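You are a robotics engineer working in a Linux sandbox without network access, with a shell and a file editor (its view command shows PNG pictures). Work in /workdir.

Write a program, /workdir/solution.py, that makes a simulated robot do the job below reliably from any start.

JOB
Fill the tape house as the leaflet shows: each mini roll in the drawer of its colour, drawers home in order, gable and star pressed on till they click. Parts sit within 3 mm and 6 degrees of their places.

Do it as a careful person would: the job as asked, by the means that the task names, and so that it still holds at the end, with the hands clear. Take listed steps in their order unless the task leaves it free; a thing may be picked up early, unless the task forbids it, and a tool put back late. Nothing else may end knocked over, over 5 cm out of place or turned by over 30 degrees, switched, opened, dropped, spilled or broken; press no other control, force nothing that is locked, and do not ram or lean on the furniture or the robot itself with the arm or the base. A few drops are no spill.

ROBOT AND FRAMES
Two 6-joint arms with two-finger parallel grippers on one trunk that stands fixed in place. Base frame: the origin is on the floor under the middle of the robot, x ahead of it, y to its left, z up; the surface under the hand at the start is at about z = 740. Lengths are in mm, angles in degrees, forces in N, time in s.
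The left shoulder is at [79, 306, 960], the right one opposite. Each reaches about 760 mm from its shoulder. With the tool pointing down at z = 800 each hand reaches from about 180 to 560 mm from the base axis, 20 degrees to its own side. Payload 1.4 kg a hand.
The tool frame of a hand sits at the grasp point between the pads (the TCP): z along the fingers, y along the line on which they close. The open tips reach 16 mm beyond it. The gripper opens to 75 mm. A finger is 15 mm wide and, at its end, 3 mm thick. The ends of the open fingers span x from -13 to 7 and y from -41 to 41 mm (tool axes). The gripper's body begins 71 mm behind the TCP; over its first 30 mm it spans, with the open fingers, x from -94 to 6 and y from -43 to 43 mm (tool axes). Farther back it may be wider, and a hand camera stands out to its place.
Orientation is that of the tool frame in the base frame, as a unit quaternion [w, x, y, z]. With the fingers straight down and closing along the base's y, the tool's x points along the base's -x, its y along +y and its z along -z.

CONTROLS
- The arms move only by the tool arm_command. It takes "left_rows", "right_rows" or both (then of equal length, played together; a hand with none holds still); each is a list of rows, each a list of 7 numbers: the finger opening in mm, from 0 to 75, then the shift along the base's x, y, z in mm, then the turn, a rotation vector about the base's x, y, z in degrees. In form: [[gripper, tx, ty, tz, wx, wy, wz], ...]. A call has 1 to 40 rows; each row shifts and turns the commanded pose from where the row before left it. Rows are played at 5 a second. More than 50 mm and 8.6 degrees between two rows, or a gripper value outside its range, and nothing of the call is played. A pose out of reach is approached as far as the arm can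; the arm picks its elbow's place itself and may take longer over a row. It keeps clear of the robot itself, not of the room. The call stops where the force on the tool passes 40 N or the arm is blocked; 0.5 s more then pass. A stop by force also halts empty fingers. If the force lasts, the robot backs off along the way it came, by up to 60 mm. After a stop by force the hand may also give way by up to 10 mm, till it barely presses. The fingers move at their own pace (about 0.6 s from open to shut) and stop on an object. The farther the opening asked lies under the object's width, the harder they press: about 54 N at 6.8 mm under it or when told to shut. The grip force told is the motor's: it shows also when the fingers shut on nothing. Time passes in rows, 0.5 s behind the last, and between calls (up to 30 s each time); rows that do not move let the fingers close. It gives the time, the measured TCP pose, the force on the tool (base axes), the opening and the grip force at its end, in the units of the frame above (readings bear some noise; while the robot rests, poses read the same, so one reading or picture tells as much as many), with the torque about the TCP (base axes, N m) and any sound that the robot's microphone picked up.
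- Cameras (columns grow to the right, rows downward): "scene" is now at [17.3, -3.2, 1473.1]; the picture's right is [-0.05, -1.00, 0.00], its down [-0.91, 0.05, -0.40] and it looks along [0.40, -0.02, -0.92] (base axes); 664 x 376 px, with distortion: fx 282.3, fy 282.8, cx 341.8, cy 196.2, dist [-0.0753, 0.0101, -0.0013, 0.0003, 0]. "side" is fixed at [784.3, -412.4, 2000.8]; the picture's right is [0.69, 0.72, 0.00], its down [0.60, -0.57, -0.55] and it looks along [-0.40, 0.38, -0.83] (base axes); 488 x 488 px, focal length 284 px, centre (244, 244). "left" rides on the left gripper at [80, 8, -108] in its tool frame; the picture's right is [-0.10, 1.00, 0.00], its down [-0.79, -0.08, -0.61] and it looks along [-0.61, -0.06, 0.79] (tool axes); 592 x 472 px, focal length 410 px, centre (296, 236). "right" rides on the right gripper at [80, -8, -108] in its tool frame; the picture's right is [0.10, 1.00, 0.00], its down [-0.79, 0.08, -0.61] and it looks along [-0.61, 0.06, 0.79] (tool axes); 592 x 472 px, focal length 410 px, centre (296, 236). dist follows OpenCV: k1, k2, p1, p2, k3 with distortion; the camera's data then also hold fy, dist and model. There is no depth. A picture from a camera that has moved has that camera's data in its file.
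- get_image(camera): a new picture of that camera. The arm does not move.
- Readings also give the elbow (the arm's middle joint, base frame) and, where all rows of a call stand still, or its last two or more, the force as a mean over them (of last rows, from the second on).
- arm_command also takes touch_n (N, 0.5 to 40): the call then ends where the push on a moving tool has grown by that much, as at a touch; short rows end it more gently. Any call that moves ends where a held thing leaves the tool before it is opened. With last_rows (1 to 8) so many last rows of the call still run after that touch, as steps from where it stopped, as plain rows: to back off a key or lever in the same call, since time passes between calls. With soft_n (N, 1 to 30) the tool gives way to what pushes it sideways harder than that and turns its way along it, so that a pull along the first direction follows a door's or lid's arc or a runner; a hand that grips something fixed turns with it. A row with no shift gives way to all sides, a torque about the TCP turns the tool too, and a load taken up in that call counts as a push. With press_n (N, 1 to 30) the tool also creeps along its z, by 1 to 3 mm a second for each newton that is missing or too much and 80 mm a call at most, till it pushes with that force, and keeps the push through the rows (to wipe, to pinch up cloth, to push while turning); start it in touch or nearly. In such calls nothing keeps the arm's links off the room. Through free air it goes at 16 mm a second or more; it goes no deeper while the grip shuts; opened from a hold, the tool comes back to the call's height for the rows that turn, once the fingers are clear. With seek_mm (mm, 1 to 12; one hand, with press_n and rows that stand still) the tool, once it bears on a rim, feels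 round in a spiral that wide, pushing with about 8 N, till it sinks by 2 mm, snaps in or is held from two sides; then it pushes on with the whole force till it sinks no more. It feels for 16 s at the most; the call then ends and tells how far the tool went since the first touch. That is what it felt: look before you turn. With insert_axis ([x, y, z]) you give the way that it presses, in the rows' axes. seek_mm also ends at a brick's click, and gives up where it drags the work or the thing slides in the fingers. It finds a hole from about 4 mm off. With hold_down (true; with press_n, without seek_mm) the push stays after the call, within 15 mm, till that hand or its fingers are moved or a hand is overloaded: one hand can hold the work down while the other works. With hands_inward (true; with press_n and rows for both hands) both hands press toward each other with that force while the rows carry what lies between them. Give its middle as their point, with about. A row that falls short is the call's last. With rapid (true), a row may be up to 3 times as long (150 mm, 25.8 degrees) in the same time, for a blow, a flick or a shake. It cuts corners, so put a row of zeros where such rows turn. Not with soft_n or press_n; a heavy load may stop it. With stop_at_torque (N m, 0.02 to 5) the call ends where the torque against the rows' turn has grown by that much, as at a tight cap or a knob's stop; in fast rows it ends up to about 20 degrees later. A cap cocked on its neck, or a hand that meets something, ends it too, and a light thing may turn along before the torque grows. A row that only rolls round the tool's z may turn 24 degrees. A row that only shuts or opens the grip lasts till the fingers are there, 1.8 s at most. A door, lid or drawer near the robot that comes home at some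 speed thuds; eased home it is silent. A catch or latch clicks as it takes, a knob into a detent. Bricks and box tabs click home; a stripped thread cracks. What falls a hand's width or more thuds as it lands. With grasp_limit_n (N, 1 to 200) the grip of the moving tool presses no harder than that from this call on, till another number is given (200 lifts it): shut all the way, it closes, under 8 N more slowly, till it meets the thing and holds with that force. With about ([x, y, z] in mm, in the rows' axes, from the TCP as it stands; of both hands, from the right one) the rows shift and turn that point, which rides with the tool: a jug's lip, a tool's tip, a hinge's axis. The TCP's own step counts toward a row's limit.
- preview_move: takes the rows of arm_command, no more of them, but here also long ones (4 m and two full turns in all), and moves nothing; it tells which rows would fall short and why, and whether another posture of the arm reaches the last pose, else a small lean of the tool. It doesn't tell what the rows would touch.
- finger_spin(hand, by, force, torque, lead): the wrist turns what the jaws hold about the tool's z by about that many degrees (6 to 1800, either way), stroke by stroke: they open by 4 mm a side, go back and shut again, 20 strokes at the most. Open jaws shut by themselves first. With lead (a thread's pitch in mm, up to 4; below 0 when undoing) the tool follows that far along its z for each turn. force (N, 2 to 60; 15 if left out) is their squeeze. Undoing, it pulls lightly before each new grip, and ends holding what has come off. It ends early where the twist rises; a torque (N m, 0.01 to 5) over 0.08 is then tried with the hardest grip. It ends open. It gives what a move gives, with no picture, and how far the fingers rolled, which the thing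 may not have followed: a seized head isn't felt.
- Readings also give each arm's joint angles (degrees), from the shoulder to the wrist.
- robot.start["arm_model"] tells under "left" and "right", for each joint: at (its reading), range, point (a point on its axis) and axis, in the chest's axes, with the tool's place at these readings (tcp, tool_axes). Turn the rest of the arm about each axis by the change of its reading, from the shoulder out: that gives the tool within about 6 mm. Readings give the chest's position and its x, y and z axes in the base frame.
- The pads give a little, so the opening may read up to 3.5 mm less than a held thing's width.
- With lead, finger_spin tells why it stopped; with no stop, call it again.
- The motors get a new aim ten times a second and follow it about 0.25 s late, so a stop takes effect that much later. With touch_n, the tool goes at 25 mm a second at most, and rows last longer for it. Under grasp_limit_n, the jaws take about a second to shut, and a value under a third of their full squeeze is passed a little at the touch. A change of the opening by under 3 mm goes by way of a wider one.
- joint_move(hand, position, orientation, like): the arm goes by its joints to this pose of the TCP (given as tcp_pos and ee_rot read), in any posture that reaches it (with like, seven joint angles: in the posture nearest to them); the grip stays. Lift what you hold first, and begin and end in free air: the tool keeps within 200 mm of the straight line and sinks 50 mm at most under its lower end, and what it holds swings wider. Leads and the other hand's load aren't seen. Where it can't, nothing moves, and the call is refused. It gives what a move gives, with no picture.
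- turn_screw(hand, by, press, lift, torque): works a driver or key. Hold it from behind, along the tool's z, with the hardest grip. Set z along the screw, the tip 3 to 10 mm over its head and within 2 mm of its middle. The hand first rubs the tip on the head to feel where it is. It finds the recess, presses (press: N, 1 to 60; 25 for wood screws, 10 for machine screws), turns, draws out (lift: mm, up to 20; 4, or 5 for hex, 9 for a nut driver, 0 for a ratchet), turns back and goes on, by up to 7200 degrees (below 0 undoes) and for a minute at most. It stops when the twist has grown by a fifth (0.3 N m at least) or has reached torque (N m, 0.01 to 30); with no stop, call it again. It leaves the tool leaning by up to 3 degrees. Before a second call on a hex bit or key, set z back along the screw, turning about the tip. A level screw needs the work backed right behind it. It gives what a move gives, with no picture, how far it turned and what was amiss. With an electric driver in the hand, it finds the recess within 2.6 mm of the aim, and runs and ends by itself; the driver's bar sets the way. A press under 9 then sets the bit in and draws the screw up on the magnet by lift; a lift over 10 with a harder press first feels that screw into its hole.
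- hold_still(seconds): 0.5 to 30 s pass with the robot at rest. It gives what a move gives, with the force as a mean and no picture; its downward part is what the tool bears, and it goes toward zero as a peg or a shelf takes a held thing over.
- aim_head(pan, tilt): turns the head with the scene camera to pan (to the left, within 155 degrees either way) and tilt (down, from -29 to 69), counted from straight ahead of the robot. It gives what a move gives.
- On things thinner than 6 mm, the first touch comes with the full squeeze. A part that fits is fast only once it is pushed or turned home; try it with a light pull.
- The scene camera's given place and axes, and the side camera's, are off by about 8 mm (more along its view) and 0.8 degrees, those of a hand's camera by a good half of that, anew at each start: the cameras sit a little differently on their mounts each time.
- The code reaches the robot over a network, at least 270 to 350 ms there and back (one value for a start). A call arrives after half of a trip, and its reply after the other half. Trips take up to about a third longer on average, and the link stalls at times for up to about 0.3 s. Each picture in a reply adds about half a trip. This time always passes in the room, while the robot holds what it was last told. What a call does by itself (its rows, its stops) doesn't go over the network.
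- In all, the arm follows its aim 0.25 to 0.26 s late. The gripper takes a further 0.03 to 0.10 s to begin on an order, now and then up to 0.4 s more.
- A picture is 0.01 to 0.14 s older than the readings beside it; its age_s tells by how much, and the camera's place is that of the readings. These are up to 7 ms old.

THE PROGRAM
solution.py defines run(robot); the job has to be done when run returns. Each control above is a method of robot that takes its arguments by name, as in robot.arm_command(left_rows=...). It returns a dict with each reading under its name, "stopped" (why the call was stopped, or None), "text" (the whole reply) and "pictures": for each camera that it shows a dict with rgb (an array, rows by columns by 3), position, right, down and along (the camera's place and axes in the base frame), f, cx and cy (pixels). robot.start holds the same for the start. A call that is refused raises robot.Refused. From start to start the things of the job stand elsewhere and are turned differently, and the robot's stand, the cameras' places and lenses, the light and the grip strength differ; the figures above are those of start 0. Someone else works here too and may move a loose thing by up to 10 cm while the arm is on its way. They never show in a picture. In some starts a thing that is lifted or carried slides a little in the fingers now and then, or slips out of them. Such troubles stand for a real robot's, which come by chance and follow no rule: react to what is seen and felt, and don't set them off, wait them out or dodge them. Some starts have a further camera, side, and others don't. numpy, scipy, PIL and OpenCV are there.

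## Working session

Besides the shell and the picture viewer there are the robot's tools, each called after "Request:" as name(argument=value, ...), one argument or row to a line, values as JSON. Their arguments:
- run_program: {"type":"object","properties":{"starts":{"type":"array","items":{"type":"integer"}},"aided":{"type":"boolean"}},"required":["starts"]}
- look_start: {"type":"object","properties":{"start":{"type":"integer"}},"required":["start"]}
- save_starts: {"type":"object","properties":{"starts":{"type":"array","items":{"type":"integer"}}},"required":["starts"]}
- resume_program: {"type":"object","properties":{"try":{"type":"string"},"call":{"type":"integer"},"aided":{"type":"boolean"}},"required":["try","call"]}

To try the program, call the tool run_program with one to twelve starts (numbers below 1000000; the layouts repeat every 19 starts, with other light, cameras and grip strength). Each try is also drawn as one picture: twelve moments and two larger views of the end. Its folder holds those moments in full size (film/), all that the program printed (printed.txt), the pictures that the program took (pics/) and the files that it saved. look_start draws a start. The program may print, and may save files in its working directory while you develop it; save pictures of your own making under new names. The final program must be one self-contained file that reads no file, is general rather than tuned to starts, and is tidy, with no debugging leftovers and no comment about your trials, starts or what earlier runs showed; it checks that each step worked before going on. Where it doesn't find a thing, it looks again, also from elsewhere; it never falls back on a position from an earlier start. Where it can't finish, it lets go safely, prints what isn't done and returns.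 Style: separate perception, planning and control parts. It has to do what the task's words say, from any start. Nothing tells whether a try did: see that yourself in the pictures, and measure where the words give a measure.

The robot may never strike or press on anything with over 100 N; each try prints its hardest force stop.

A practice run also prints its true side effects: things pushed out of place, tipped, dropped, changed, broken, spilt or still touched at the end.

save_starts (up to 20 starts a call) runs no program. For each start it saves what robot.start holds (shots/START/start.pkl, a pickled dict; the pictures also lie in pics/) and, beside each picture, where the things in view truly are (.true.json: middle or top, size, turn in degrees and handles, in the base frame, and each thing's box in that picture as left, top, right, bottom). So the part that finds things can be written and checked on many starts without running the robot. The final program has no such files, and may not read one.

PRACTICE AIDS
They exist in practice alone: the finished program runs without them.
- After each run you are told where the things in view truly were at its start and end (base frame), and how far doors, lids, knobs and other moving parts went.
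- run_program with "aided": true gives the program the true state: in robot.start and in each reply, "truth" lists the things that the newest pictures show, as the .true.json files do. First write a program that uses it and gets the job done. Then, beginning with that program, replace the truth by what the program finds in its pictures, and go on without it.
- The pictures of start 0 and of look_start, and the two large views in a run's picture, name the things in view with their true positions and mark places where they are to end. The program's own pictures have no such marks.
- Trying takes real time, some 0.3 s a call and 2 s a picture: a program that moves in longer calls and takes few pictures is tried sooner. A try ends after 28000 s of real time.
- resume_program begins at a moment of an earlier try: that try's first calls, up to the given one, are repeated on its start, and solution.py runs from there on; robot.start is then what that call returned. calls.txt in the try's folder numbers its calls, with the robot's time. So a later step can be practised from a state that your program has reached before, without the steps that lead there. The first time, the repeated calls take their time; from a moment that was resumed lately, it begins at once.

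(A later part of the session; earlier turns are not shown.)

```bash
cd /workdir/dev/src; cat 30_kinematics.py 60_routes.py 80_survey.py; cd ..; cat rec.py e11.py mk.sh sh1.py
```

```text
# =============================================================================
# Kinematics: the arm as drawn, and as it truly stands
# =============================================================================

JOINT_LOW = np.array([-148.0, -88.0, 28.0, -88.0, 2.0, -118.0])
JOINT_HIGH = np.array([173.0, 118.0, 175.0, 88.0, 178.0, 118.0])
UPPER_ARM, FOREARM, WRIST_LINK = 264.0, np.array([-60.0, 245.0]), 74.0
FLANGE_TO_TOOL = shift(44.0, 0.0, 166.3)
LINK_MASSES = ((1.47, (0, 0, 130)), (0.98, (-50, 0, 125)), (0.47, (-35, 0, 55)), (0.4, (0, 0, 10)),
               (0.55, (0, 0, 75)))
FINGERS_DOWN = turn("y", 180.0)


def pointing(yaw, tilt, roll=0.0):
    """The tool pointing down, tilted toward the direction yaw and rolled about its own z."""
    return turn("z", yaw) @ turn("y", np.negative(tilt)) @ turn("z", roll) @ FINGERS_DOWN


class Chain:
    """One arm's links. Side is +1 for the left arm and -1 for the right, its mirror image."""

    def __init__(self, side, chest):
        self.side = side
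        self.shoulder = np.add(chest, (60.0, 300.0 * side, 0.0))
        mirror = np.diag([1.0, side, 1.0, 1.0])
        self.mount = mirror @ from_step([79.7, 7.8, -107.9, -28.44, -31.38, 91.77]) @ np.diag([side, 1.0, 1.0, 1.0])

    def frames(self, joints):
        """The frames of the six joints and of the tool."""
        q = np.moveaxis(joints, -1, 0)
        links = (pose(self.shoulder) @ turn("z", -self.side * q[0]),
                 shift(20.0) @ turn("y", q[1]),
                 shift(z=UPPER_ARM) @ turn("y", q[2]),
                 shift(FOREARM[0], 0.0, FOREARM[1]) @ turn("y", q[3]),
                 shift(z=WRIST_LINK) @ turn("x", self.side * (90 - q[4])),
                 turn("z", -self.side * q[5]),
                 FLANGE_TO_TOOL)
        return list(itertools.accumulate(links, np.matmul))

    def tool(self, joints):
        return self.frames(joints)[-1]

    def axes(self, frames):
        """The directions about which the joints' angles grow."""
        signs = (-self.side, 1, 1, 1, -self.side, -self.side)
        return [sign * frame[..., :3, k] for frame, sign, k in zip(frames, signs, (2, 1, 1, 1, 0, 2))]

    def twists(self, frames):
        """The step about the origin that a degree of each joint gives, as six columns."""
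        axes = np.array(self.axes(frames))
        return np.c_[np.radians(np.cross([frame[:3, 3] for frame in frames[:6]], axes)), axes].T

    def loads(self, joints):
        """The torque (N m) that the arm's own weight puts on each joint."""
        frames = self.frames(joints)
        axes = self.axes(frames)
        loads, moment, mass = np.zeros(np.shape(joints)), 0.0, 0.0
        for k in range(5, 0, -1):
            link_mass, centre = LINK_MASSES[k - 1]
            mass += link_mass
            moment = moment + link_mass * (frames[k] @ (*centre, 1.0))[..., :3]
            lever = moment - mass * frames[k][..., :3, 3]
            loads[..., k] = 9.81e-3 * (lever[..., 0] * axes[k][..., 1] - lever[..., 1] * axes[k][..., 0])
        return loads

    def solve(self, tool):
        """The joint angles for tool poses. Where the arm is too short, the elbow is past its limit by as much."""
        wrist = (tool @ inverse(FLANGE_TO_TOOL))[..., :3, 3] - self.shoulder
        azimuth = np.degrees(np.arctan2(wrist[..., 1], wrist[..., 0]))
        hand = turn("z", -azimuth) @ tool @ FINGERS_DOWN
        pitch = np.arctan2(hand[..., 0, 2], hand[..., 2, 2])
        sway = np.degrees(np.arcsin(-hand[..., 1, 2].clip(-1, 1)))
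        roll = np.degrees(np.arctan2(hand[..., 1, 0], hand[..., 1, 1]))
        out = np.hypot(wrist[..., 0], wrist[..., 1]) - 20.0 + WRIST_LINK * np.sin(pitch)
        up = wrist[..., 2] + WRIST_LINK * np.cos(pitch)
        forearm = np.linalg.norm(FOREARM)
        cosine = (out ** 2 + up ** 2 - UPPER_ARM ** 2 - forearm ** 2) / (2 * UPPER_ARM * forearm)
        bend = np.arccos(cosine.clip(-1, 1))
        lift = np.arctan2(out, up) - np.arctan2(forearm * np.sin(bend), UPPER_ARM + forearm * np.cos(bend))
        elbow = bend - np.arctan2(*FOREARM)
        return np.stack([-self.side * azimuth, np.degrees(lift), np.degrees(elbow) - 100 * (cosine - 1).clip(0),
                         np.degrees(pitch - lift - elbow) + 180, 90 + self.side * sway, self.side * roll], axis=-1)

    def sharpen(self, joints, position):
        """Coarsely read joint angles, corrected by the finer reading of the tool's position."""
        frames = self.frames(joints)
        rates = (step_map(pose(-frames[-1][:3, 3])) @ self.twists(frames))[:3]
        miss = position - frames[-1][:3, 3]
        return joints + rates.T @ np.linalg.solve(rates @ rates.T + 2.0 * np.eye(3), miss)


def slack(joints):
    """How many degrees are left to the nearest joint limit."""
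    return np.minimum(joints - JOINT_LOW, JOINT_HIGH - joints).min(axis=-1)


class ArmModel:
    """Where a hand truly is, given its motors' readings and the faults estimated so far."""

    OFFSETS, FLEX, BASE, MOUNT, WANDER = (slice(k, k + 6) for k in range(0, 30, 6))
    EXPECTED = np.r_[np.zeros(6), 0, 0.05, 0.2, 0.35, 0.8, 0, 0, 0, 0, 0, -0.8, 0, np.zeros(12)]
    WANDER_SPREAD = np.array([0.5, 0.5, 0.5, 0.08, 0.08, 0.08])
    SPREAD = np.r_[1.5, 1.5, 2, 3, 2, 2.5, 0.01, 0.05, 0.15, 0.4, 0.6, 0.01, 10, 10, 10, 0.4, 0.8, 0.1,
                   2.5, 2.5, 5, 0.5, 0.5, 0.5, WANDER_SPREAD]
    BACKLASH = np.array([0.14, 0.04, 0.02, 0.02, 0.06, 0.05])

    def __init__(self, name, chest, estimate):
        self.name = name
        self.chain = Chain(1 if name == "left" else -1, chest)
        self.estimate = estimate
        self.slot = estimate.add(self.EXPECTED, self.SPREAD)
        self.joints = None
        self.heading = np.zeros(6)
        self.travelled = 0.0
        self.opening = MAX_OPENING
        self.known = None, None

    def read(self, joints, opening):
        if self.joints is not None:
            self.heading = (self.heading + (joints - self.joints) / self.BACKLASH).clip(-1, 1)
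            self.travelled += np.linalg.norm(joints - self.joints)
        self.joints, self.opening = joints, max(0.0, opening)

    @property
    def faults(self):
        return self.estimate.mean[self.slot]

    @property
    def base(self):
        return pose(self.chain.shoulder) @ from_step(self.faults[self.BASE]) @ pose(-self.chain.shoulder)

    def bending(self, joints):
        return self.faults[self.OFFSETS] + self.faults[self.FLEX] * self.chain.loads(joints)

    def frames(self, joints, heading=0.0):
        base = self.base
        frames = [base @ f for f in self.chain.frames(joints + self.bending(joints) - self.BACKLASH * heading)]
        frames[-1] = frames[-1] @ from_step(self.faults[self.WANDER])
        return frames

    def solve(self, tool):
        """The readings at which the tool truly has these poses, backlash aside."""
        true = self.chain.solve(inverse(self.base) @ tool @ inverse(from_step(self.faults[self.WANDER])))
        return true - self.bending(true - self.bending(true))

    @property
    def pose(self):
        state = self.joints.tobytes(), self.faults.tobytes()
        if state != self.known[0]:
            self.known = state, self.frames(self.joints, self.heading)[-1]
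        return self.known[1]

    @property
    def mount(self):
        return self.chain.mount @ from_step(self.faults[self.MOUNT])

    @property
    def camera(self):
        return self.pose @ self.mount

    def rates(self):
        """The tool's step about the origin for a unit of each unknown."""
        frames = self.frames(self.joints, self.heading)
        twists = self.chain.twists(frames)
        block = np.hstack([twists, twists * self.chain.loads(self.joints), step_map(pose(self.chain.shoulder)),
                           np.zeros((6, 6)), step_map(frames[-1])])
        return self.estimate.columns(self.slot, block)

    def mount_rates(self):
        """The same for the camera, as far as it does not move with the tool."""
        return self.estimate.columns(self.slot[self.MOUNT], step_map(self.camera))

    def forget_wander(self):
        """What the model leaves unexplained fades as the arm moves on."""
        kept = 0.9 * math.exp(-self.travelled / 40)
        self.estimate.fade(self.slot[self.WANDER], kept, self.WANDER_SPREAD * math.sqrt(1 - kept ** 2))
        self.travelled = 0.0
# =============================================================================
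# Planning: room around the arm, and routes through it
# =============================================================================

def balls(points, radius):
    return np.c_[points, np.full(len(points), radius)]


FINGER_BALLS = np.vstack([balls(finger.skin, 0.0) for finger in FINGERS.values()])
BODY_BALLS = np.vstack([balls(box(np.linspace(-82, -6, 5), np.linspace(-44, 44, 6), (-78, -92)), 13.0),
                        balls(box([-44], [0], (-115, -140, -165)), 42.0), balls(box((0, 25, 50), [0], [-122]), 15.0),
                        balls(box((76, 86), (-8, 8), (-106, -118)), 14.0)])
FINGER_SIDES = np.repeat(list(FINGERS), [len(finger.skin) for finger in FINGERS.values()])
FAR = 40.0
TRUNK_FRONT = 135.0


def placed(things):
    """Things as obstacles: shapes with poses."""
    return [(thing.shape, thing.pose) for thing in things]


def skin_of(things, frame):
    """Points all over some things, in a frame."""
    return np.vstack([np.zeros((0, 3)), *(carry(inverse(frame) @ thing.pose, thing.shape.skin) for thing in things)])


def room_among(obstacles, points, radii=0.0):
    """For each row of points, the least distance of their balls from any obstacle."""
    radii = np.broadcast_to(radii, points.shape[1])
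    room = np.full(len(points), FAR)
    low, high = points.min(axis=1) - radii.max(), points.max(axis=1) + radii.max()
    for shape, place in obstacles:
        corners = carry(place, box(*shape.bulk.bounds.T))
        bottom, top = corners.min(axis=0) - 0.7 * FAR, corners.max(axis=0) + 0.7 * FAR
        rows = np.flatnonzero(((low < top) & (high > bottom)).all(axis=1))
        near = points[rows]
        row, column = np.nonzero(((near + radii[:, None] > bottom) & (near - radii[:, None] < top)).all(axis=2))
        if len(row):
            gaps = shape.bulk.distance(carry(inverse(place), near[row, column])) - radii[column]
            np.minimum.at(room, rows[row], gaps)
    return room


class Space:
    """The room that an arm, and what it holds, has among the things."""

    def __init__(self, world, arm, ignore=(), with_other_hand=False):
        self.world, self.arm = world, arm
        load = skin_of([thing for thing in world.things if thing.root is arm and thing not in ignore], arm.pose)
        self.carried = np.vstack([FINGER_BALLS, BODY_BALLS, balls(load, 0.0)])
        self.obstacles = placed(thing for thing in world.things if thing.root is not arm and thing not in ignore)
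        self.obstacles += [part for other in world.arms if with_other_hand and other is not arm
                           for part in hand_parts(other.pose, other.opening)]

    def balls(self, tools, joints, openings):
        """The centres of the balls that fill the load, the hand and the forearm, and their radii."""
        frames = self.arm.frames(joints)
        hand = carry(tools, self.carried[:, :3])
        hand[:, :len(FINGER_SIDES)] += FINGER_SIDES[:, None] * (tools[:, :3, 1] * openings[:, None] / 2)[:, None]
        links = [carry(frames[2], box([FOREARM[0] / 2], [0], (0, 65, 130, 195))),
                 carry(frames[3], [(0, 0, 0), (0, 0, 50)])]
        return np.concatenate([hand, *links], axis=1), np.r_[self.carried[:, 3], np.full(6, 45.0)]

    def room(self, tools, openings):
        """The room at each tool pose: below zero in a collision or out of reach."""
        joints = self.arm.solve(tools)
        room = np.full(len(tools), -50.0)
        able = slack(joints) > 1.5
        if able.any():
            points, radii = self.balls(tools[able], joints[able], np.broadcast_to(openings, len(tools))[able])
            inside = self.world.inside_rims(points) + RIM_WIDTH - radii
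            ahead = np.where(points[..., 2] < 1000, points[..., 0] - radii - TRUNK_FRONT, FAR)[:, :-6]
            room[able] = np.min([room_among(self.obstacles, points, radii), inside.min(axis=1), ahead.min(axis=1),
                                 (points[..., 2] - radii).min(axis=1) - TABLE], axis=0)
        return room


def to_polar(arm, tool):
    """A tool pose as bearing, radius and height from the shoulder's axis, twist, and two angles of swing."""
    x, y, _ = tool[:3, 3] - arm.chain.shoulder
    bearing = math.degrees(math.atan2(y, x))
    hand = turn("z", -bearing) @ tool @ FINGERS_DOWN
    twist = yaw_of(hand)
    return np.r_[bearing, math.hypot(x, y), tool[2, 3], twist, turn_vector((turn("z", -twist) @ hand)[:3, :3])[:2]]


def from_polar(arm, polar):
    bearing, radius, height, twist = polar.T[:4]
    swing = identities([len(polar)])
    swing[:, :3, :3] = Rotation.from_rotvec(np.c_[polar[:, 4:], np.zeros(len(polar))], degrees=True).as_matrix()
    return upright(*arm.chain.shoulder[:2], height, bearing) @ upright(radius, 0, 0, twist) @ swing @ FINGERS_DOWN


POLAR_SCALE = np.array([7.5, 1.0, 1.0, 3.0, 4.0, 4.0])


def route(space, start, goal, opening, wanted_room=12.0):
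    """Tool poses that lead from start to goal clear of all things, low where possible; None if there is no way."""
    arm = space.arm
    ends = np.array([to_polar(arm, start), to_polar(arm, goal)])
    lifts, pulls = grid((0, 30, 65, 100, 150, 210), (0, 70, 160))
    detours = np.c_[np.zeros(len(lifts)), -pulls, lifts, np.zeros((len(lifts), 3))][1:]
    nodes = np.vstack([ends, *(end + detours for end in ends)])
    nodes = np.vstack([nodes, *(np.c_[nodes[2:, :3], np.tile(end[3:], (len(nodes) - 2, 1))] for end in ends)])
    nodes = nodes[np.sort(np.unique(np.c_[nodes, np.arange(len(nodes)) == 1].round(), axis=0, return_index=True)[1])]
    rooms = space.room(from_polar(arm, nodes), opening)
    if rooms[1] <= -50:
        return None
    ends_room = rooms[:2].clip(None, wanted_room)
    nodes = nodes[(rooms > wanted_room) | (np.arange(len(nodes)) < 2)]
    lengths = np.linalg.norm((nodes[:, None] - nodes) * POLAR_SCALE, axis=2)
    costs, legs = lengths + 30.0, {}
    while True:
        way = shortest_way(costs)
        if way is None:
            return None
        for a, b in zip(way, way[1:]):
            if (a, b) not in legs:
                leg = np.linspace(nodes[a], nodes[b], int(lengths[a, b] / 14) + 2)
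                from_ends = np.linalg.norm((leg[:, None] - ends) * POLAR_SCALE, axis=2)
                needed = (ends_room - 1.0 + 0.15 * (from_ends - 45).clip(0)).min(axis=1).clip(None, wanted_room)
                legs[a, b] = from_polar(arm, leg)
                if (space.room(legs[a, b], opening) < needed)[1:].any():
                    costs[a, b] = np.inf
                    break
        else:
            return np.concatenate([legs[a, b] for a, b in zip(way, way[1:])])


def shortest_way(costs):
    """The cheapest chain of nodes from node 0 to node 1."""
    total, before = np.full(len(costs), np.inf), np.zeros(len(costs), int)
    total[0] = 0.0
    for _ in range(4):
        through = total[:, None] + costs
        better = through.min(axis=0) < total
        total[better], before[better] = through.min(axis=0)[better], through.argmin(axis=0)[better]
    way = [1]
    while np.isfinite(total[1]) and way[0] != 0:
        way.insert(0, before[way[0]])
    return way if way[0] == 0 else None


def best_view(world, weights, highest_only=False):
    """The arm and tool pose from which the most of the weighted table spots show, and how well each one does."""
    options = []
    wanted = np.flatnonzero(weights > 0.03 * weights.max())
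    stations = ((280, 1000), (430, 960), (380, 900), (520, 940), (550, 890))[:2 if highest_only else None]
    bearings, yaws, tilts = grid(np.arange(-42, 43, 14), (-60, -30, 0, 30, 60), (0, 15, 30))
    for arm in world.arms:
        tools = np.concatenate([upright(*arm.chain.shoulder[:2], height, bearings) @ shift(radius)
                                @ pointing(yaws, tilts) for radius, height in stations])
        if arm.chain.side not in world.rims:
            tools = tools[arm.chain.side * (tools[:, 1, 3] - arm.chain.shoulder[1]) < -30]
        tools = tools[Space(world, arm).room(tools, arm.opening) > 25]
        points = carry(inverse(tools @ arm.mount), TABLE_SPOTS[wanted])
        across, down = (points[..., k] / points[..., 2].clip(1) for k in (0, 1))
        inside = (np.abs(across) < 0.62) & (down > -0.48) & (down < np.where(np.abs(across) > 0.3, 0.4, -0.05))
        scores = inside * plainness(points)
        for k in np.argsort(-(scores @ weights[wanted]))[:40]:
            shown = np.zeros(len(weights))
            shown[wanted] = scores[k]
            for thing in world.things:
                if thing.shape not in SMALL and shown.any():
                    back = inverse(thing.pose)
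                    eye = (back @ tools[k] @ arm.mount)[:3, 3]
                    shown[shown > 0] *= ~thing.shape.bulk.hides(carry(back, TABLE_SPOTS[shown > 0]), eye)
            way = np.abs(arm.solve(tools[k]) - arm.joints).max()
            options.append((shown @ weights / (1 + way / 200), arm, tools[k], shown))
    return max(options, key=lambda option: option[0])[1:]
# =============================================================================
# The job: finding the kit
# =============================================================================

LARGE = ((LEAFLET, LEAFLET), (FULL_HOLDER, HOLDER), (FULL_BLOCK, BLOCK), (HOUSE, HOUSE))


def missing_shapes(world):
    """The shapes of which not all things have been found for certain."""
    small = [shape for shape in SMALL
             if sum(thing.seen > 1 for colour, thing in world.coloured(shape).items() if colour) < len(COLOURS)]
    return small + [shape for shape, part in LARGE
                    if not any(thing.seen > (shape is not LEAFLET) for thing in world.of(part))]


def first_looks(world, arm):
    """Calibrates an arm's camera, and looks for the table's rim and the leaflet from well above all things."""
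    world.calibrate(arm, arm.picture())
    arm.set_grip(0.0)
    picture = arm.picture()
    world.calibrate(arm, picture)
    world.observe(arm, picture, missing_shapes(world))
    side = arm.chain.side
    above = upright(*arm.chain.shoulder[:2], 990.0, -12.0 * side) @ shift(290.0)
    for yaw in (30.0, 50.0):
        if side not in world.rims:
            arm.travel(above @ pointing(side * yaw, 5.0), alone=False)
            arm.look(*missing_shapes(world))
    arm.travel(shift(60.0, -70.0 * side) @ above @ pointing(-8.0 * side, 28.0), alone=False)
    arm.look(*missing_shapes(world))


def spots_near(place, radius):
    return np.linalg.norm(TABLE_SPOTS[:, :2] - place[:2, 3], axis=1) < radius


def look_around(world, weights, wanted):
    """Takes the picture that shows most of the weighted table spots."""
    weights = weights * (world.inside_rims(TABLE_SPOTS) > 15)
    arm, tool, shown = best_view(world, weights, highest_only=not world.of(LEAFLET))
    world.unseen *= 1 - 0.4 * shown
    other = world.arms[arm is world.arms[0]]
    with contextlib.suppress(NoWay):
        arm.travel(tool, alone=gap(other.pose, tool) < 330)
        arm.look(*wanted)


def survey(world):
    """Looks over the table until the whole kit is known, and names its parts."""
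    for arm in world.arms:
        first_looks(world, arm)
    for _ in range(30):
        if not missing_shapes(world):
            break
        unsure = sum(spots_near(thing.pose, 40) for thing in world.things if thing.seen < 2)
        look_around(world, world.unseen * (1 + 4 * unsure), missing_shapes(world))
    else:
        raise Trouble("not all parts of the kit can be found")
    kit = {(shape, colour): thing for shape in SMALL for colour, thing in world.coloured(shape).items() if colour}
    for shape in (HOUSE, HOLDER, BLOCK, LEAFLET):
        kit[shape] = max(world.of(shape), key=lambda thing: thing.seen)
    kit.update({part.shape: part for stand in (HOLDER, BLOCK) for part in world.borne_by(kit[stand])})
    for key, thing in kit.items():
        thing.name = thing.colour or NOUNS[key]
    for thing in list(world.things):
        if not thing.name and not thing.bearer:
            world.remove(thing)
    return kit


def find(world, thing):
    """Looks for a thing that has gone missing, from where it was last seen outward."""
    world.unseen[:] = 1.0
    for count in range(14):
        if not thing.missed:
            return
        near = sum(spots_near(thing.pose, radius) for radius in (45, 110, 110 + 25 * count ** 1.5))
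        look_around(world, world.unseen * near ** 2, [world.sought_as(thing)])
    if thing.missed:
        raise Trouble(f"the {thing} cannot be found")


# ---- dev only: recorder ----
import pickle, time, traceback, zlib
np.set_printoptions(precision=1, suppress=True, linewidth=200)
class Rec:
    def __init__(s, robot):
        s.robot = robot; s.start = robot.start; s.Refused = robot.Refused; s.n = 0; s.t = 0
        s.f = open('log.pkl', 'wb'); s.out = open('notes.txt', 'w'); s.put('start', {}, robot.start)
    def put(s, name, kw, r):
        d = {k: v for k, v in r.items() if k not in ('arm_model', 'pictures')}
        d['pictures'] = {c: {k: (zlib.crc32(np.ascontiguousarray(v).tobytes()) if k == 'rgb' else v) for k, v in p.items()} for c, p in r.get('pictures', {}).items()}
        s.last = r; s.t = r.get('t', s.t)
        pickle.dump((name, kw, d), s.f); s.f.flush()
    def note(s, *a):
        print('[%d %.0f]' % (s.n, s.t), *a, file=s.out, flush=True)
    def __getattr__(s, name):
        def call(**kw):
            r = getattr(s.robot, name)(**kw); s.n += 1; s.put(name, kw, r); return r
        return call
def true_pose(t):
    return upright(t['centre'][0], t['centre'][1], 740, t['yaw'] + 90.) @ shift({'little drawer': 6, 'plywood house': -41.7}.get(t['name'], 0))
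def run(robot):
    global REC, note
    REC = robot if hasattr(type(robot), 'note') else Rec(robot); note = REC.note
    try: main(REC)
    except Exception:
        note(traceback.format_exc()); print(traceback.format_exc().splitlines()[-1])
    print('calls', REC.n, 't', REC.t, 'cpu %.0f' % time.process_time())
def dump(world, name):
    pickle.dump(([(NOUNS[t.shape],t.pose,t.seen,t.colour,t.knob_votes) for t in world.things],[a.faults for a in world.arms],world.rims),open(name,'wb'))
def _short(a):
    if isinstance(a,Thing): return str(a)
    if isinstance(a,Arm): return a.name
    if isinstance(a,Move): return 'Move(%s c%.0f w%.0f tilt%.0f -> %s yaw%.0f %s)'%(a.arm.name,a.cost,a.grasp.width,180-lean_of(a.grasp.seat),a.goal[:2,3].round(),yaw_of(a.goal),[str(b) for b in a.blockers])
    if isinstance(a,Grasp): return 'Grasp(w%.0f tilt%.0f)'%(a.width,180-lean_of(a.seat))
    return a if isinstance(a,(str,int,float)) else ''
def _traced(name,f):
    def g(*a,**k):
        note(name,*[s for s in map(_short,a) if s!=''])
        return f(*a,**k)
    return g
def trace(*names):
    for n in names:
        if '.' in n: c,m=n.split('.');setattr(globals()[c],m,_traced(m,getattr(globals()[c],m)))
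        else: globals()[n]=_traced(n,globals()[n])
_watch=watch
def watch(arm,*things):
    try: _watch(arm,*things)
    finally: note('   see',*['%s %s m%d%s'%(t,'%.2f/%.2f'%(t.sighting.support,t.sighting.share) if t.sighting else None,t.missed,' '+str(to_step(inverse(t.seat)@t.place)) if t.bearer else '') for t in things])
_straight=Arm.straight
def straight(s,*goals,**k):
    r=_straight(s,*goals,**k);e=to_step(pose(-goals[-1][:3,3])@s.pose@inverse(goals[-1])@pose(goals[-1][:3,3]))
    note('   str err',e,'w%.1f'%s.opening,*[l for l in r['text'].split('\n') if 'sound' in l.lower() or 'click' in l.lower()]);return r
Arm.straight=straight
_Tinit=Trouble.__init__
def _ti(s,*a): note('!!',*a);_Tinit(s,*a)
Trouble.__init__=_ti
_nudge=Arm.nudge
def nudge(s,goal,spot,lever):
    e=lambda:(carry(s.pose,spot)-carry(goal,spot));a=s.aim;b=e();_nudge(s,goal,spot,lever);note('   nudge',b,'->',e(),'J',[k+1 for k in range(6) if abs(s.aim-a)[k]>1e-6])
Arm.nudge=nudge
def main(robot):
    trace('carry_out','slide','pick','set_down','drop_in','enter','push_home','clasp','release','Job.fill','Job.stow','find','lose','Job.make_way','Job.fetch','Job.bring_house')
    W=World();L,R=[Arm(robot,h,W) for h in('left','right')]
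    J=Job(W);dump(W,'world.pkl');J.persist(J.gather);J.persist(J.bring_house)
    for c in COLOURS[:NC]: J.persist(J.stow,c)
NC=2
TRIES=2
cd /workdir; (for f in dev/src/*.py; do cat $f; echo; echo; done; for f in rec.py "$@"; do cat dev/$f; done) > solution.py; python3 -c "import solution" && rm -rf __pycache__
# show pictures at calls with model overlay: sh1.py run n1 n2 ... [-n] (-n: use current solution.py)
from replay import *
import lib
run=sys.argv[1];ns=[int(a) for a in sys.argv[2:] if a.isdigit()];ims=[];sc=float(os.environ.get('SC',1.3));crop=eval(os.environ.get('CROP','None'))
def setup(G):
    ob=G['World'].observe
    def observe(s,arm,pic,wanted=()):
        v=ob(s,arm,pic,wanted)
        if G['R'].n in ns:
            ims.append(lib.draw(pic,[(t.shape,v.guess(t)) for t in s.things],sc,crop,screens=v.hands()))
            print(G['R'].n,[(G['NOUNS'][t.shape],t.colour,round(t.sighting.support,2) if t.sighting else None,t.missed) for t in s.things if v.coverage(t)>3])
        return v
    G['World'].observe=observe
G=replay(run,max(ns)+1,src='/workdir/solution.py' if '-n' in sys.argv else None,setup=setup,quiet=True)
lib.tile(ims,min(len(ims),int(os.environ.get('COLS',2))))
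```

```bash
cd /workdir; ls runs/014_start3/pics | sed -n 14,32p; ls runs/014_start7/pics | sed -n 14,34p; ls runs/014_start3
```

```text
006_left.png
007_right.json
007_right.png
009_right.json
009_right.png
012_right.json
012_right.png
014_right.json
014_right.png
017_left.json
017_left.png
019_right.json
019_right.png
022_left.json
022_left.png
024_left.json
024_left.png
027_left.json
027_left.png
006_left.png
007_right.json
007_right.png
009_right.json
009_right.png
012_right.json
012_right.png
014_right.json
014_right.png
017_right.json
017_right.png
019_left.json
019_left.png
022_right.json
022_right.png
024_right.json
024_right.png
027_right.json
027_right.png
029_left.json
029_left.png
calls.txt
film
film.png
log.pkl
notes.txt
pics
printed.txt
solution.py
world.pkl
```

```bash
cd /workdir/dev; SC=1.0 COLS=2 python3 sh1.py 014_start3 46 48 52 54; cp ../v/a.png ../v/b.png;  SC=1.0 COLS=2 python3 sh1.py 014_start7 46 48 52 54
```

```text
Traceback (most recent call last):
  File "/workdir/dev/sh1.py", line 14, in <module>
    G=replay(run,max(ns)+1,src='/workdir/solution.py' if '-n' in sys.argv else None,setup=setup,quiet=True)
  File "/workdir/dev/replay.py", line 32, in replay
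    G={'__name__':'sol'};src=src or run+'/solution.py';exec(compile(open(src).read(),src,'exec'),G)
                                                                    ~~~~^^^^^
FileNotFoundError: [Errno 2] No such file or directory: '014_start3/solution.py'
Traceback (most recent call last):
  File "/workdir/dev/sh1.py", line 14, in <module>
    G=replay(run,max(ns)+1,src='/workdir/solution.py' if '-n' in sys.argv else None,setup=setup,quiet=True)
  File "/workdir/dev/replay.py", line 32, in replay
    G={'__name__':'sol'};src=src or run+'/solution.py';exec(compile(open(src).read(),src,'exec'),G)
                                                                    ~~~~^^^^^
FileNotFoundError: [Errno 2] No such file or directory: '014_start7/solution.py'
```

View /workdir/v/b.png

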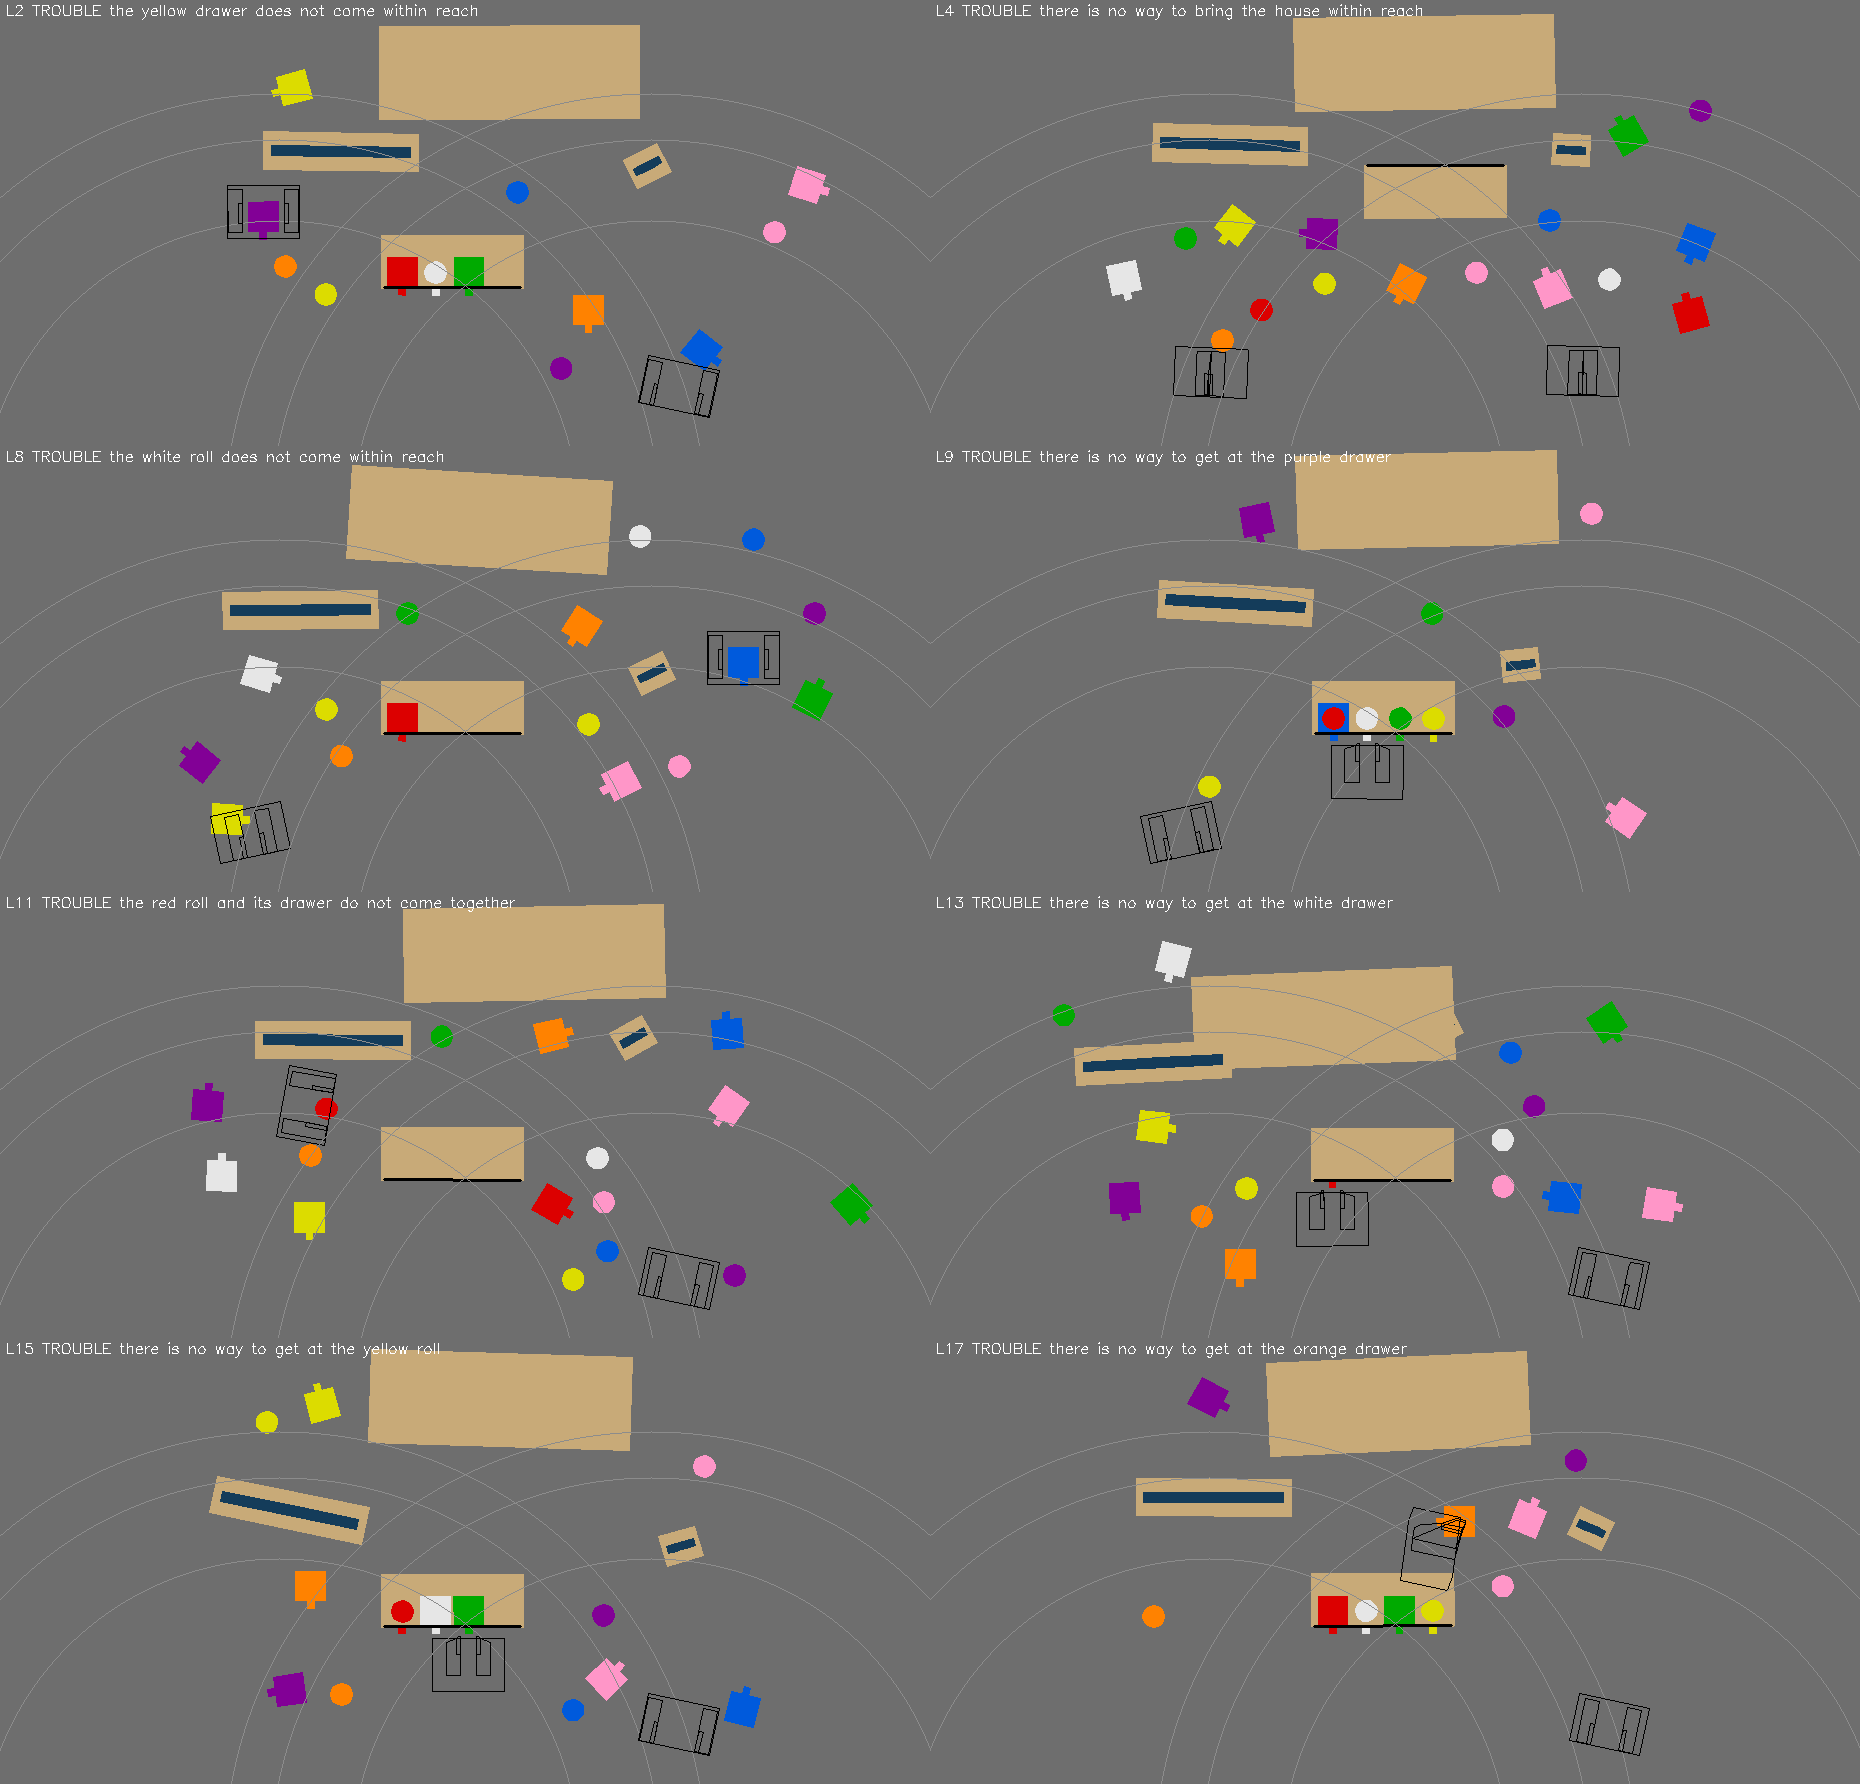

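View /workdir/v/a.png

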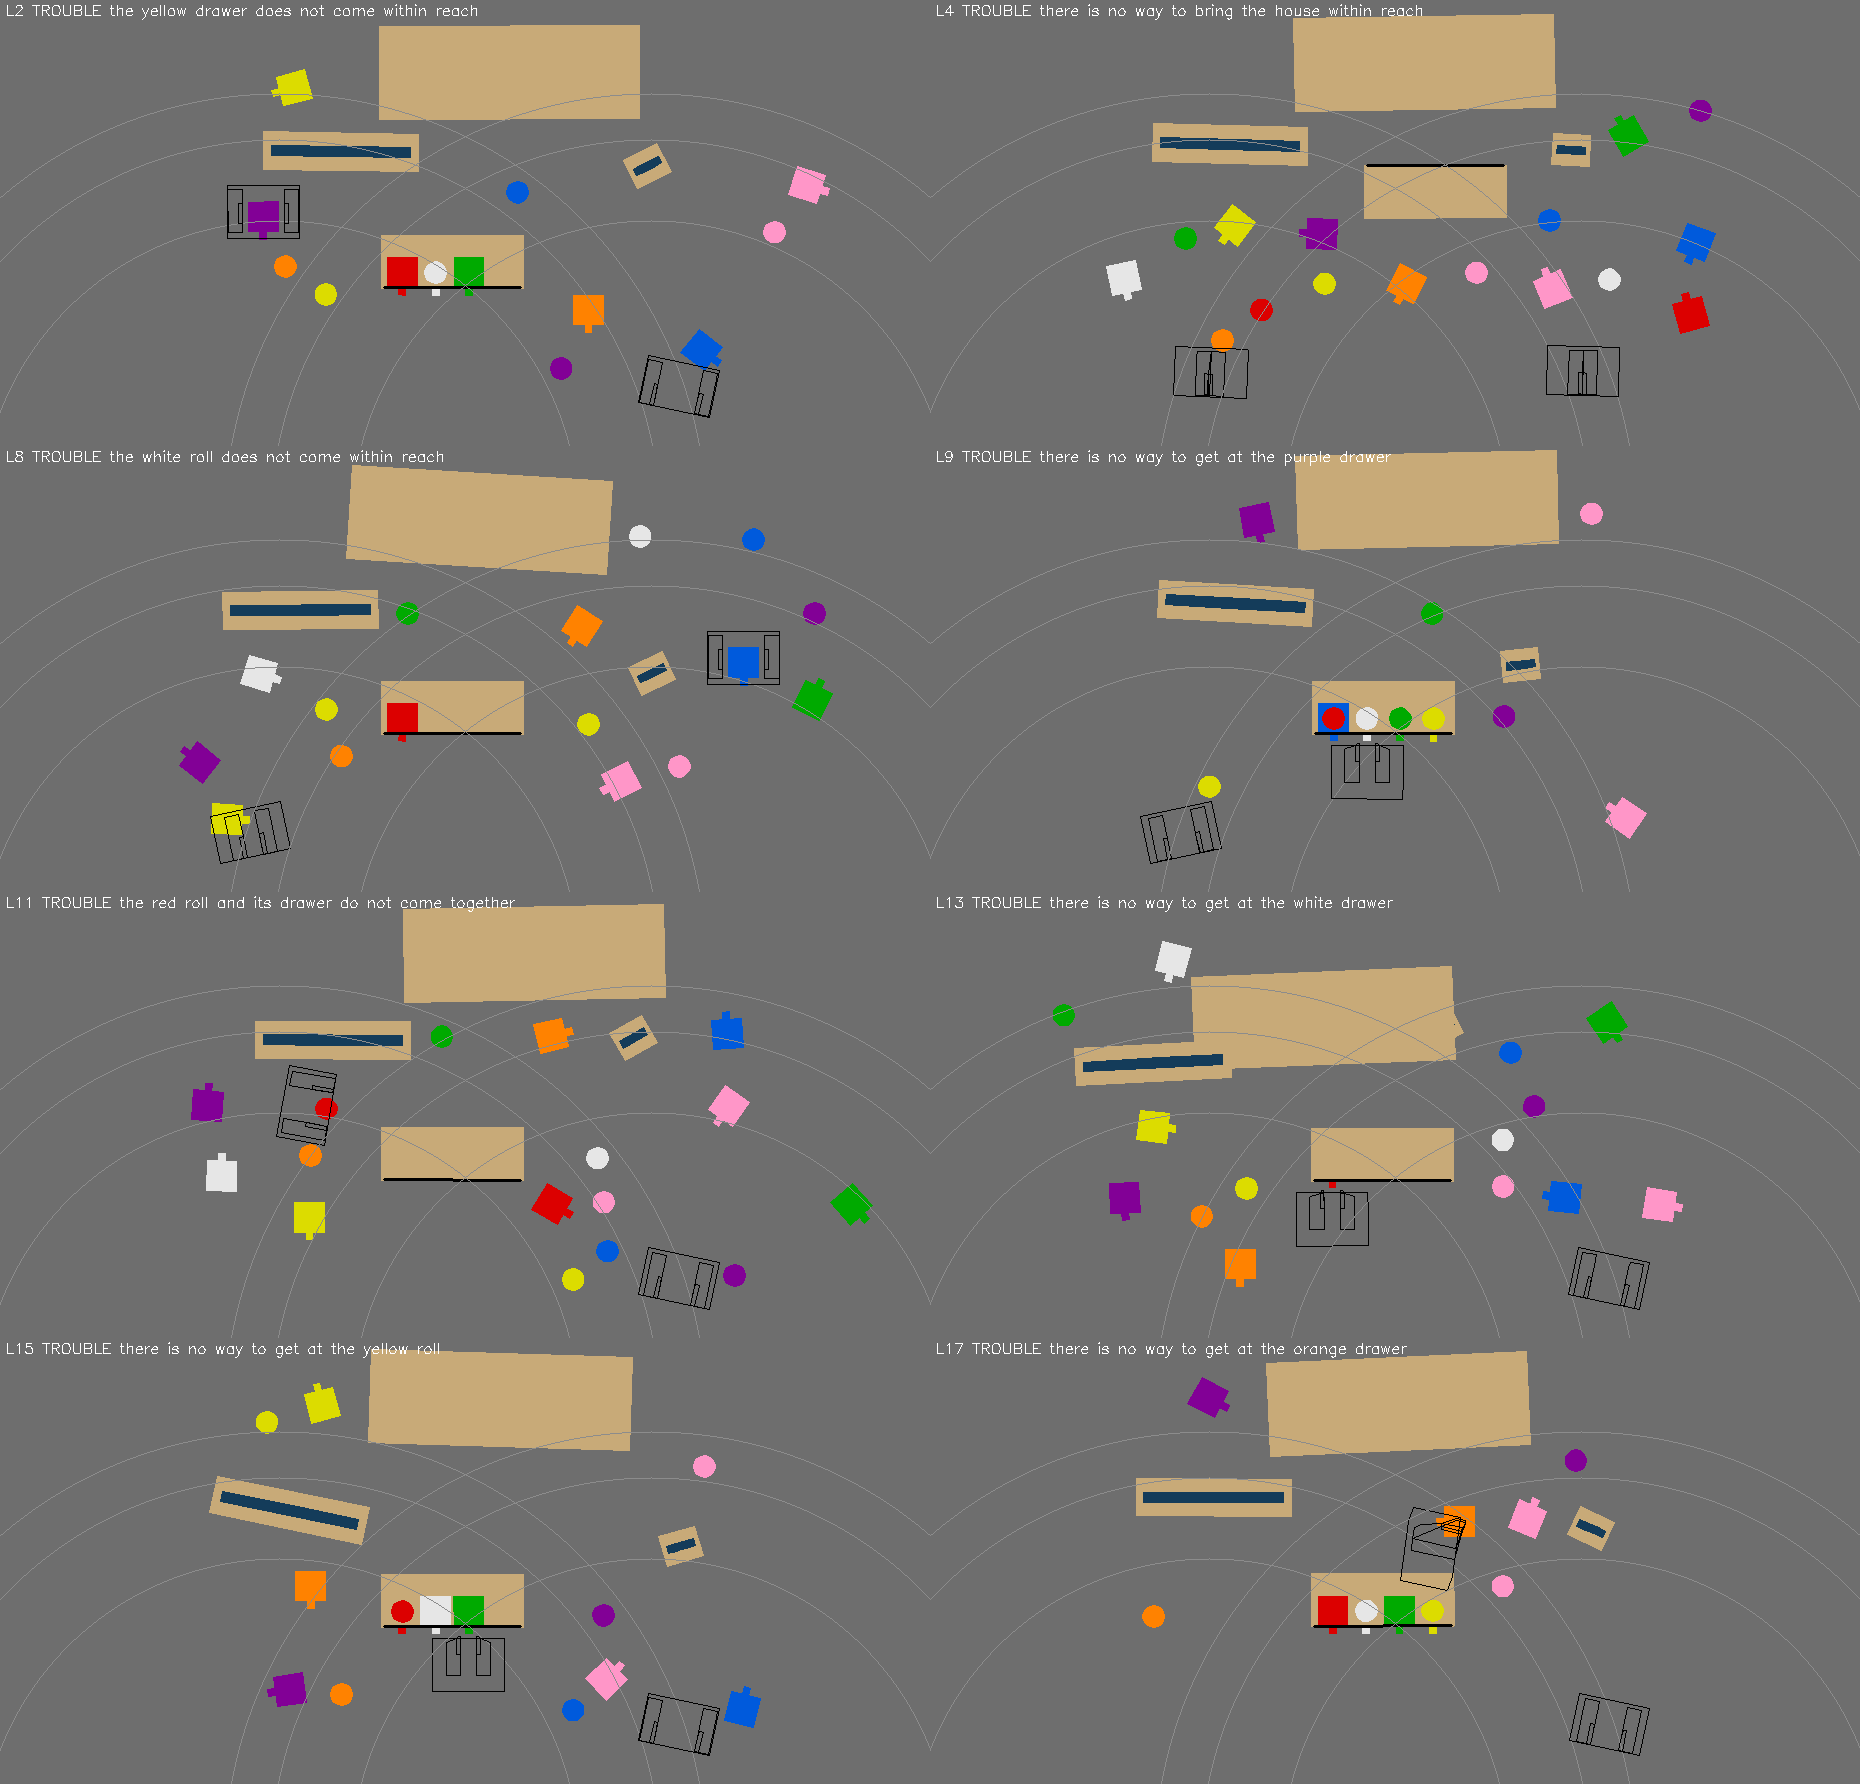

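```bash
cd /workdir/dev; SC=0.8 COLS=4 python3 sh1.py ../runs/014_start3 46 48 52 54; cp ../v/a.png ../v/b.png;  SC=0.8 COLS=4 python3 sh1.py ../runs/014_start7 46 48 52 54; python3 -c "
from PIL import Image
a,b=Image.open('../v/b.png'),Image.open('../v/a.png')
c=Image.new('RGB',(max(a.width,b.width),a.height+b.height));c.paste(a,(0,0));c.paste(b,(0,a.height));c.save('../v/a.png');print(c.size)"
```

```text
46 [('drawer', 'orange', np.float64(0.53), 0), ("gable's rest", None, None, 0), ('gable', None, None, 0), ("star's block", None, None, 0), ('star', None, None, 0), ('leaflet', None, None, 0), ('roll', 'purple', None, 0), ('drawer', 'red', None, 0), ('drawer', 'blue', None, 0), ('roll', 'blue', None, 0)]
48 [('drawer', 'orange', np.float64(0.6), 0), ("gable's rest", None, None, 0), ('gable', None, None, 0), ("star's block", None, None, 0), ('leaflet', None, None, 0), ('roll', 'purple', None, 0), ('drawer', 'red', None, 0), ('roll', 'blue', None, 0)]
52 [('drawer', 'orange', None, np.int64(1)), ('house', None, None, 0), ("gable's rest", None, None, 0), ("star's block", None, None, 0), ('star', None, None, 0), ('leaflet', None, np.float64(0.7), 0), ('roll', 'purple', None, 0), ('roll', 'pink', None, 0), ('drawer', 'red', None, 0), ('drawer', 'blue', None, 0), ('roll', 'blue', None, 0)]
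54 [('drawer', 'orange', None, np.int64(3)), ('house', None, None, 0), ("gable's rest", None, None, 0), ("star's block", None, None, 0), ('star', None, None, 0), ('leaflet', None, np.float64(0.76), 0), ('roll', 'purple', None, 0), ('roll', 'pink', None, 0), ('drawer', 'red', None, 0), ('drawer', 'blue', None, 0), ('roll', 'blue', None, 0)]
46 [('house', None, None, 0), ('drawer', 'blue', None, 0), ("star's block", None, None, 0), ('drawer', 'purple', None, 0), ('drawer', 'red', np.float64(0.72), 0), ('leaflet', None, np.float64(0.98), 0)]
48 [('house', None, None, 0), ('drawer', 'blue', None, 0), ("star's block", None, None, 0), ('drawer', 'purple', None, 0), ('drawer', 'red', np.float64(0.73), 0), ('leaflet', None, np.float64(0.97), 0)]
52 [('drawer', 'pink', np.float64(0.76), 0), ('drawer', 'blue', np.float64(0.81), 0), ('drawer', 'red', None, np.int64(1))]
54 [('drawer', 'pink', np.float64(0.78), 0), ('drawer', 'blue', np.float64(0.82), 0), ('drawer', 'red', None, np.int64(3))]
(1896, 756)
```

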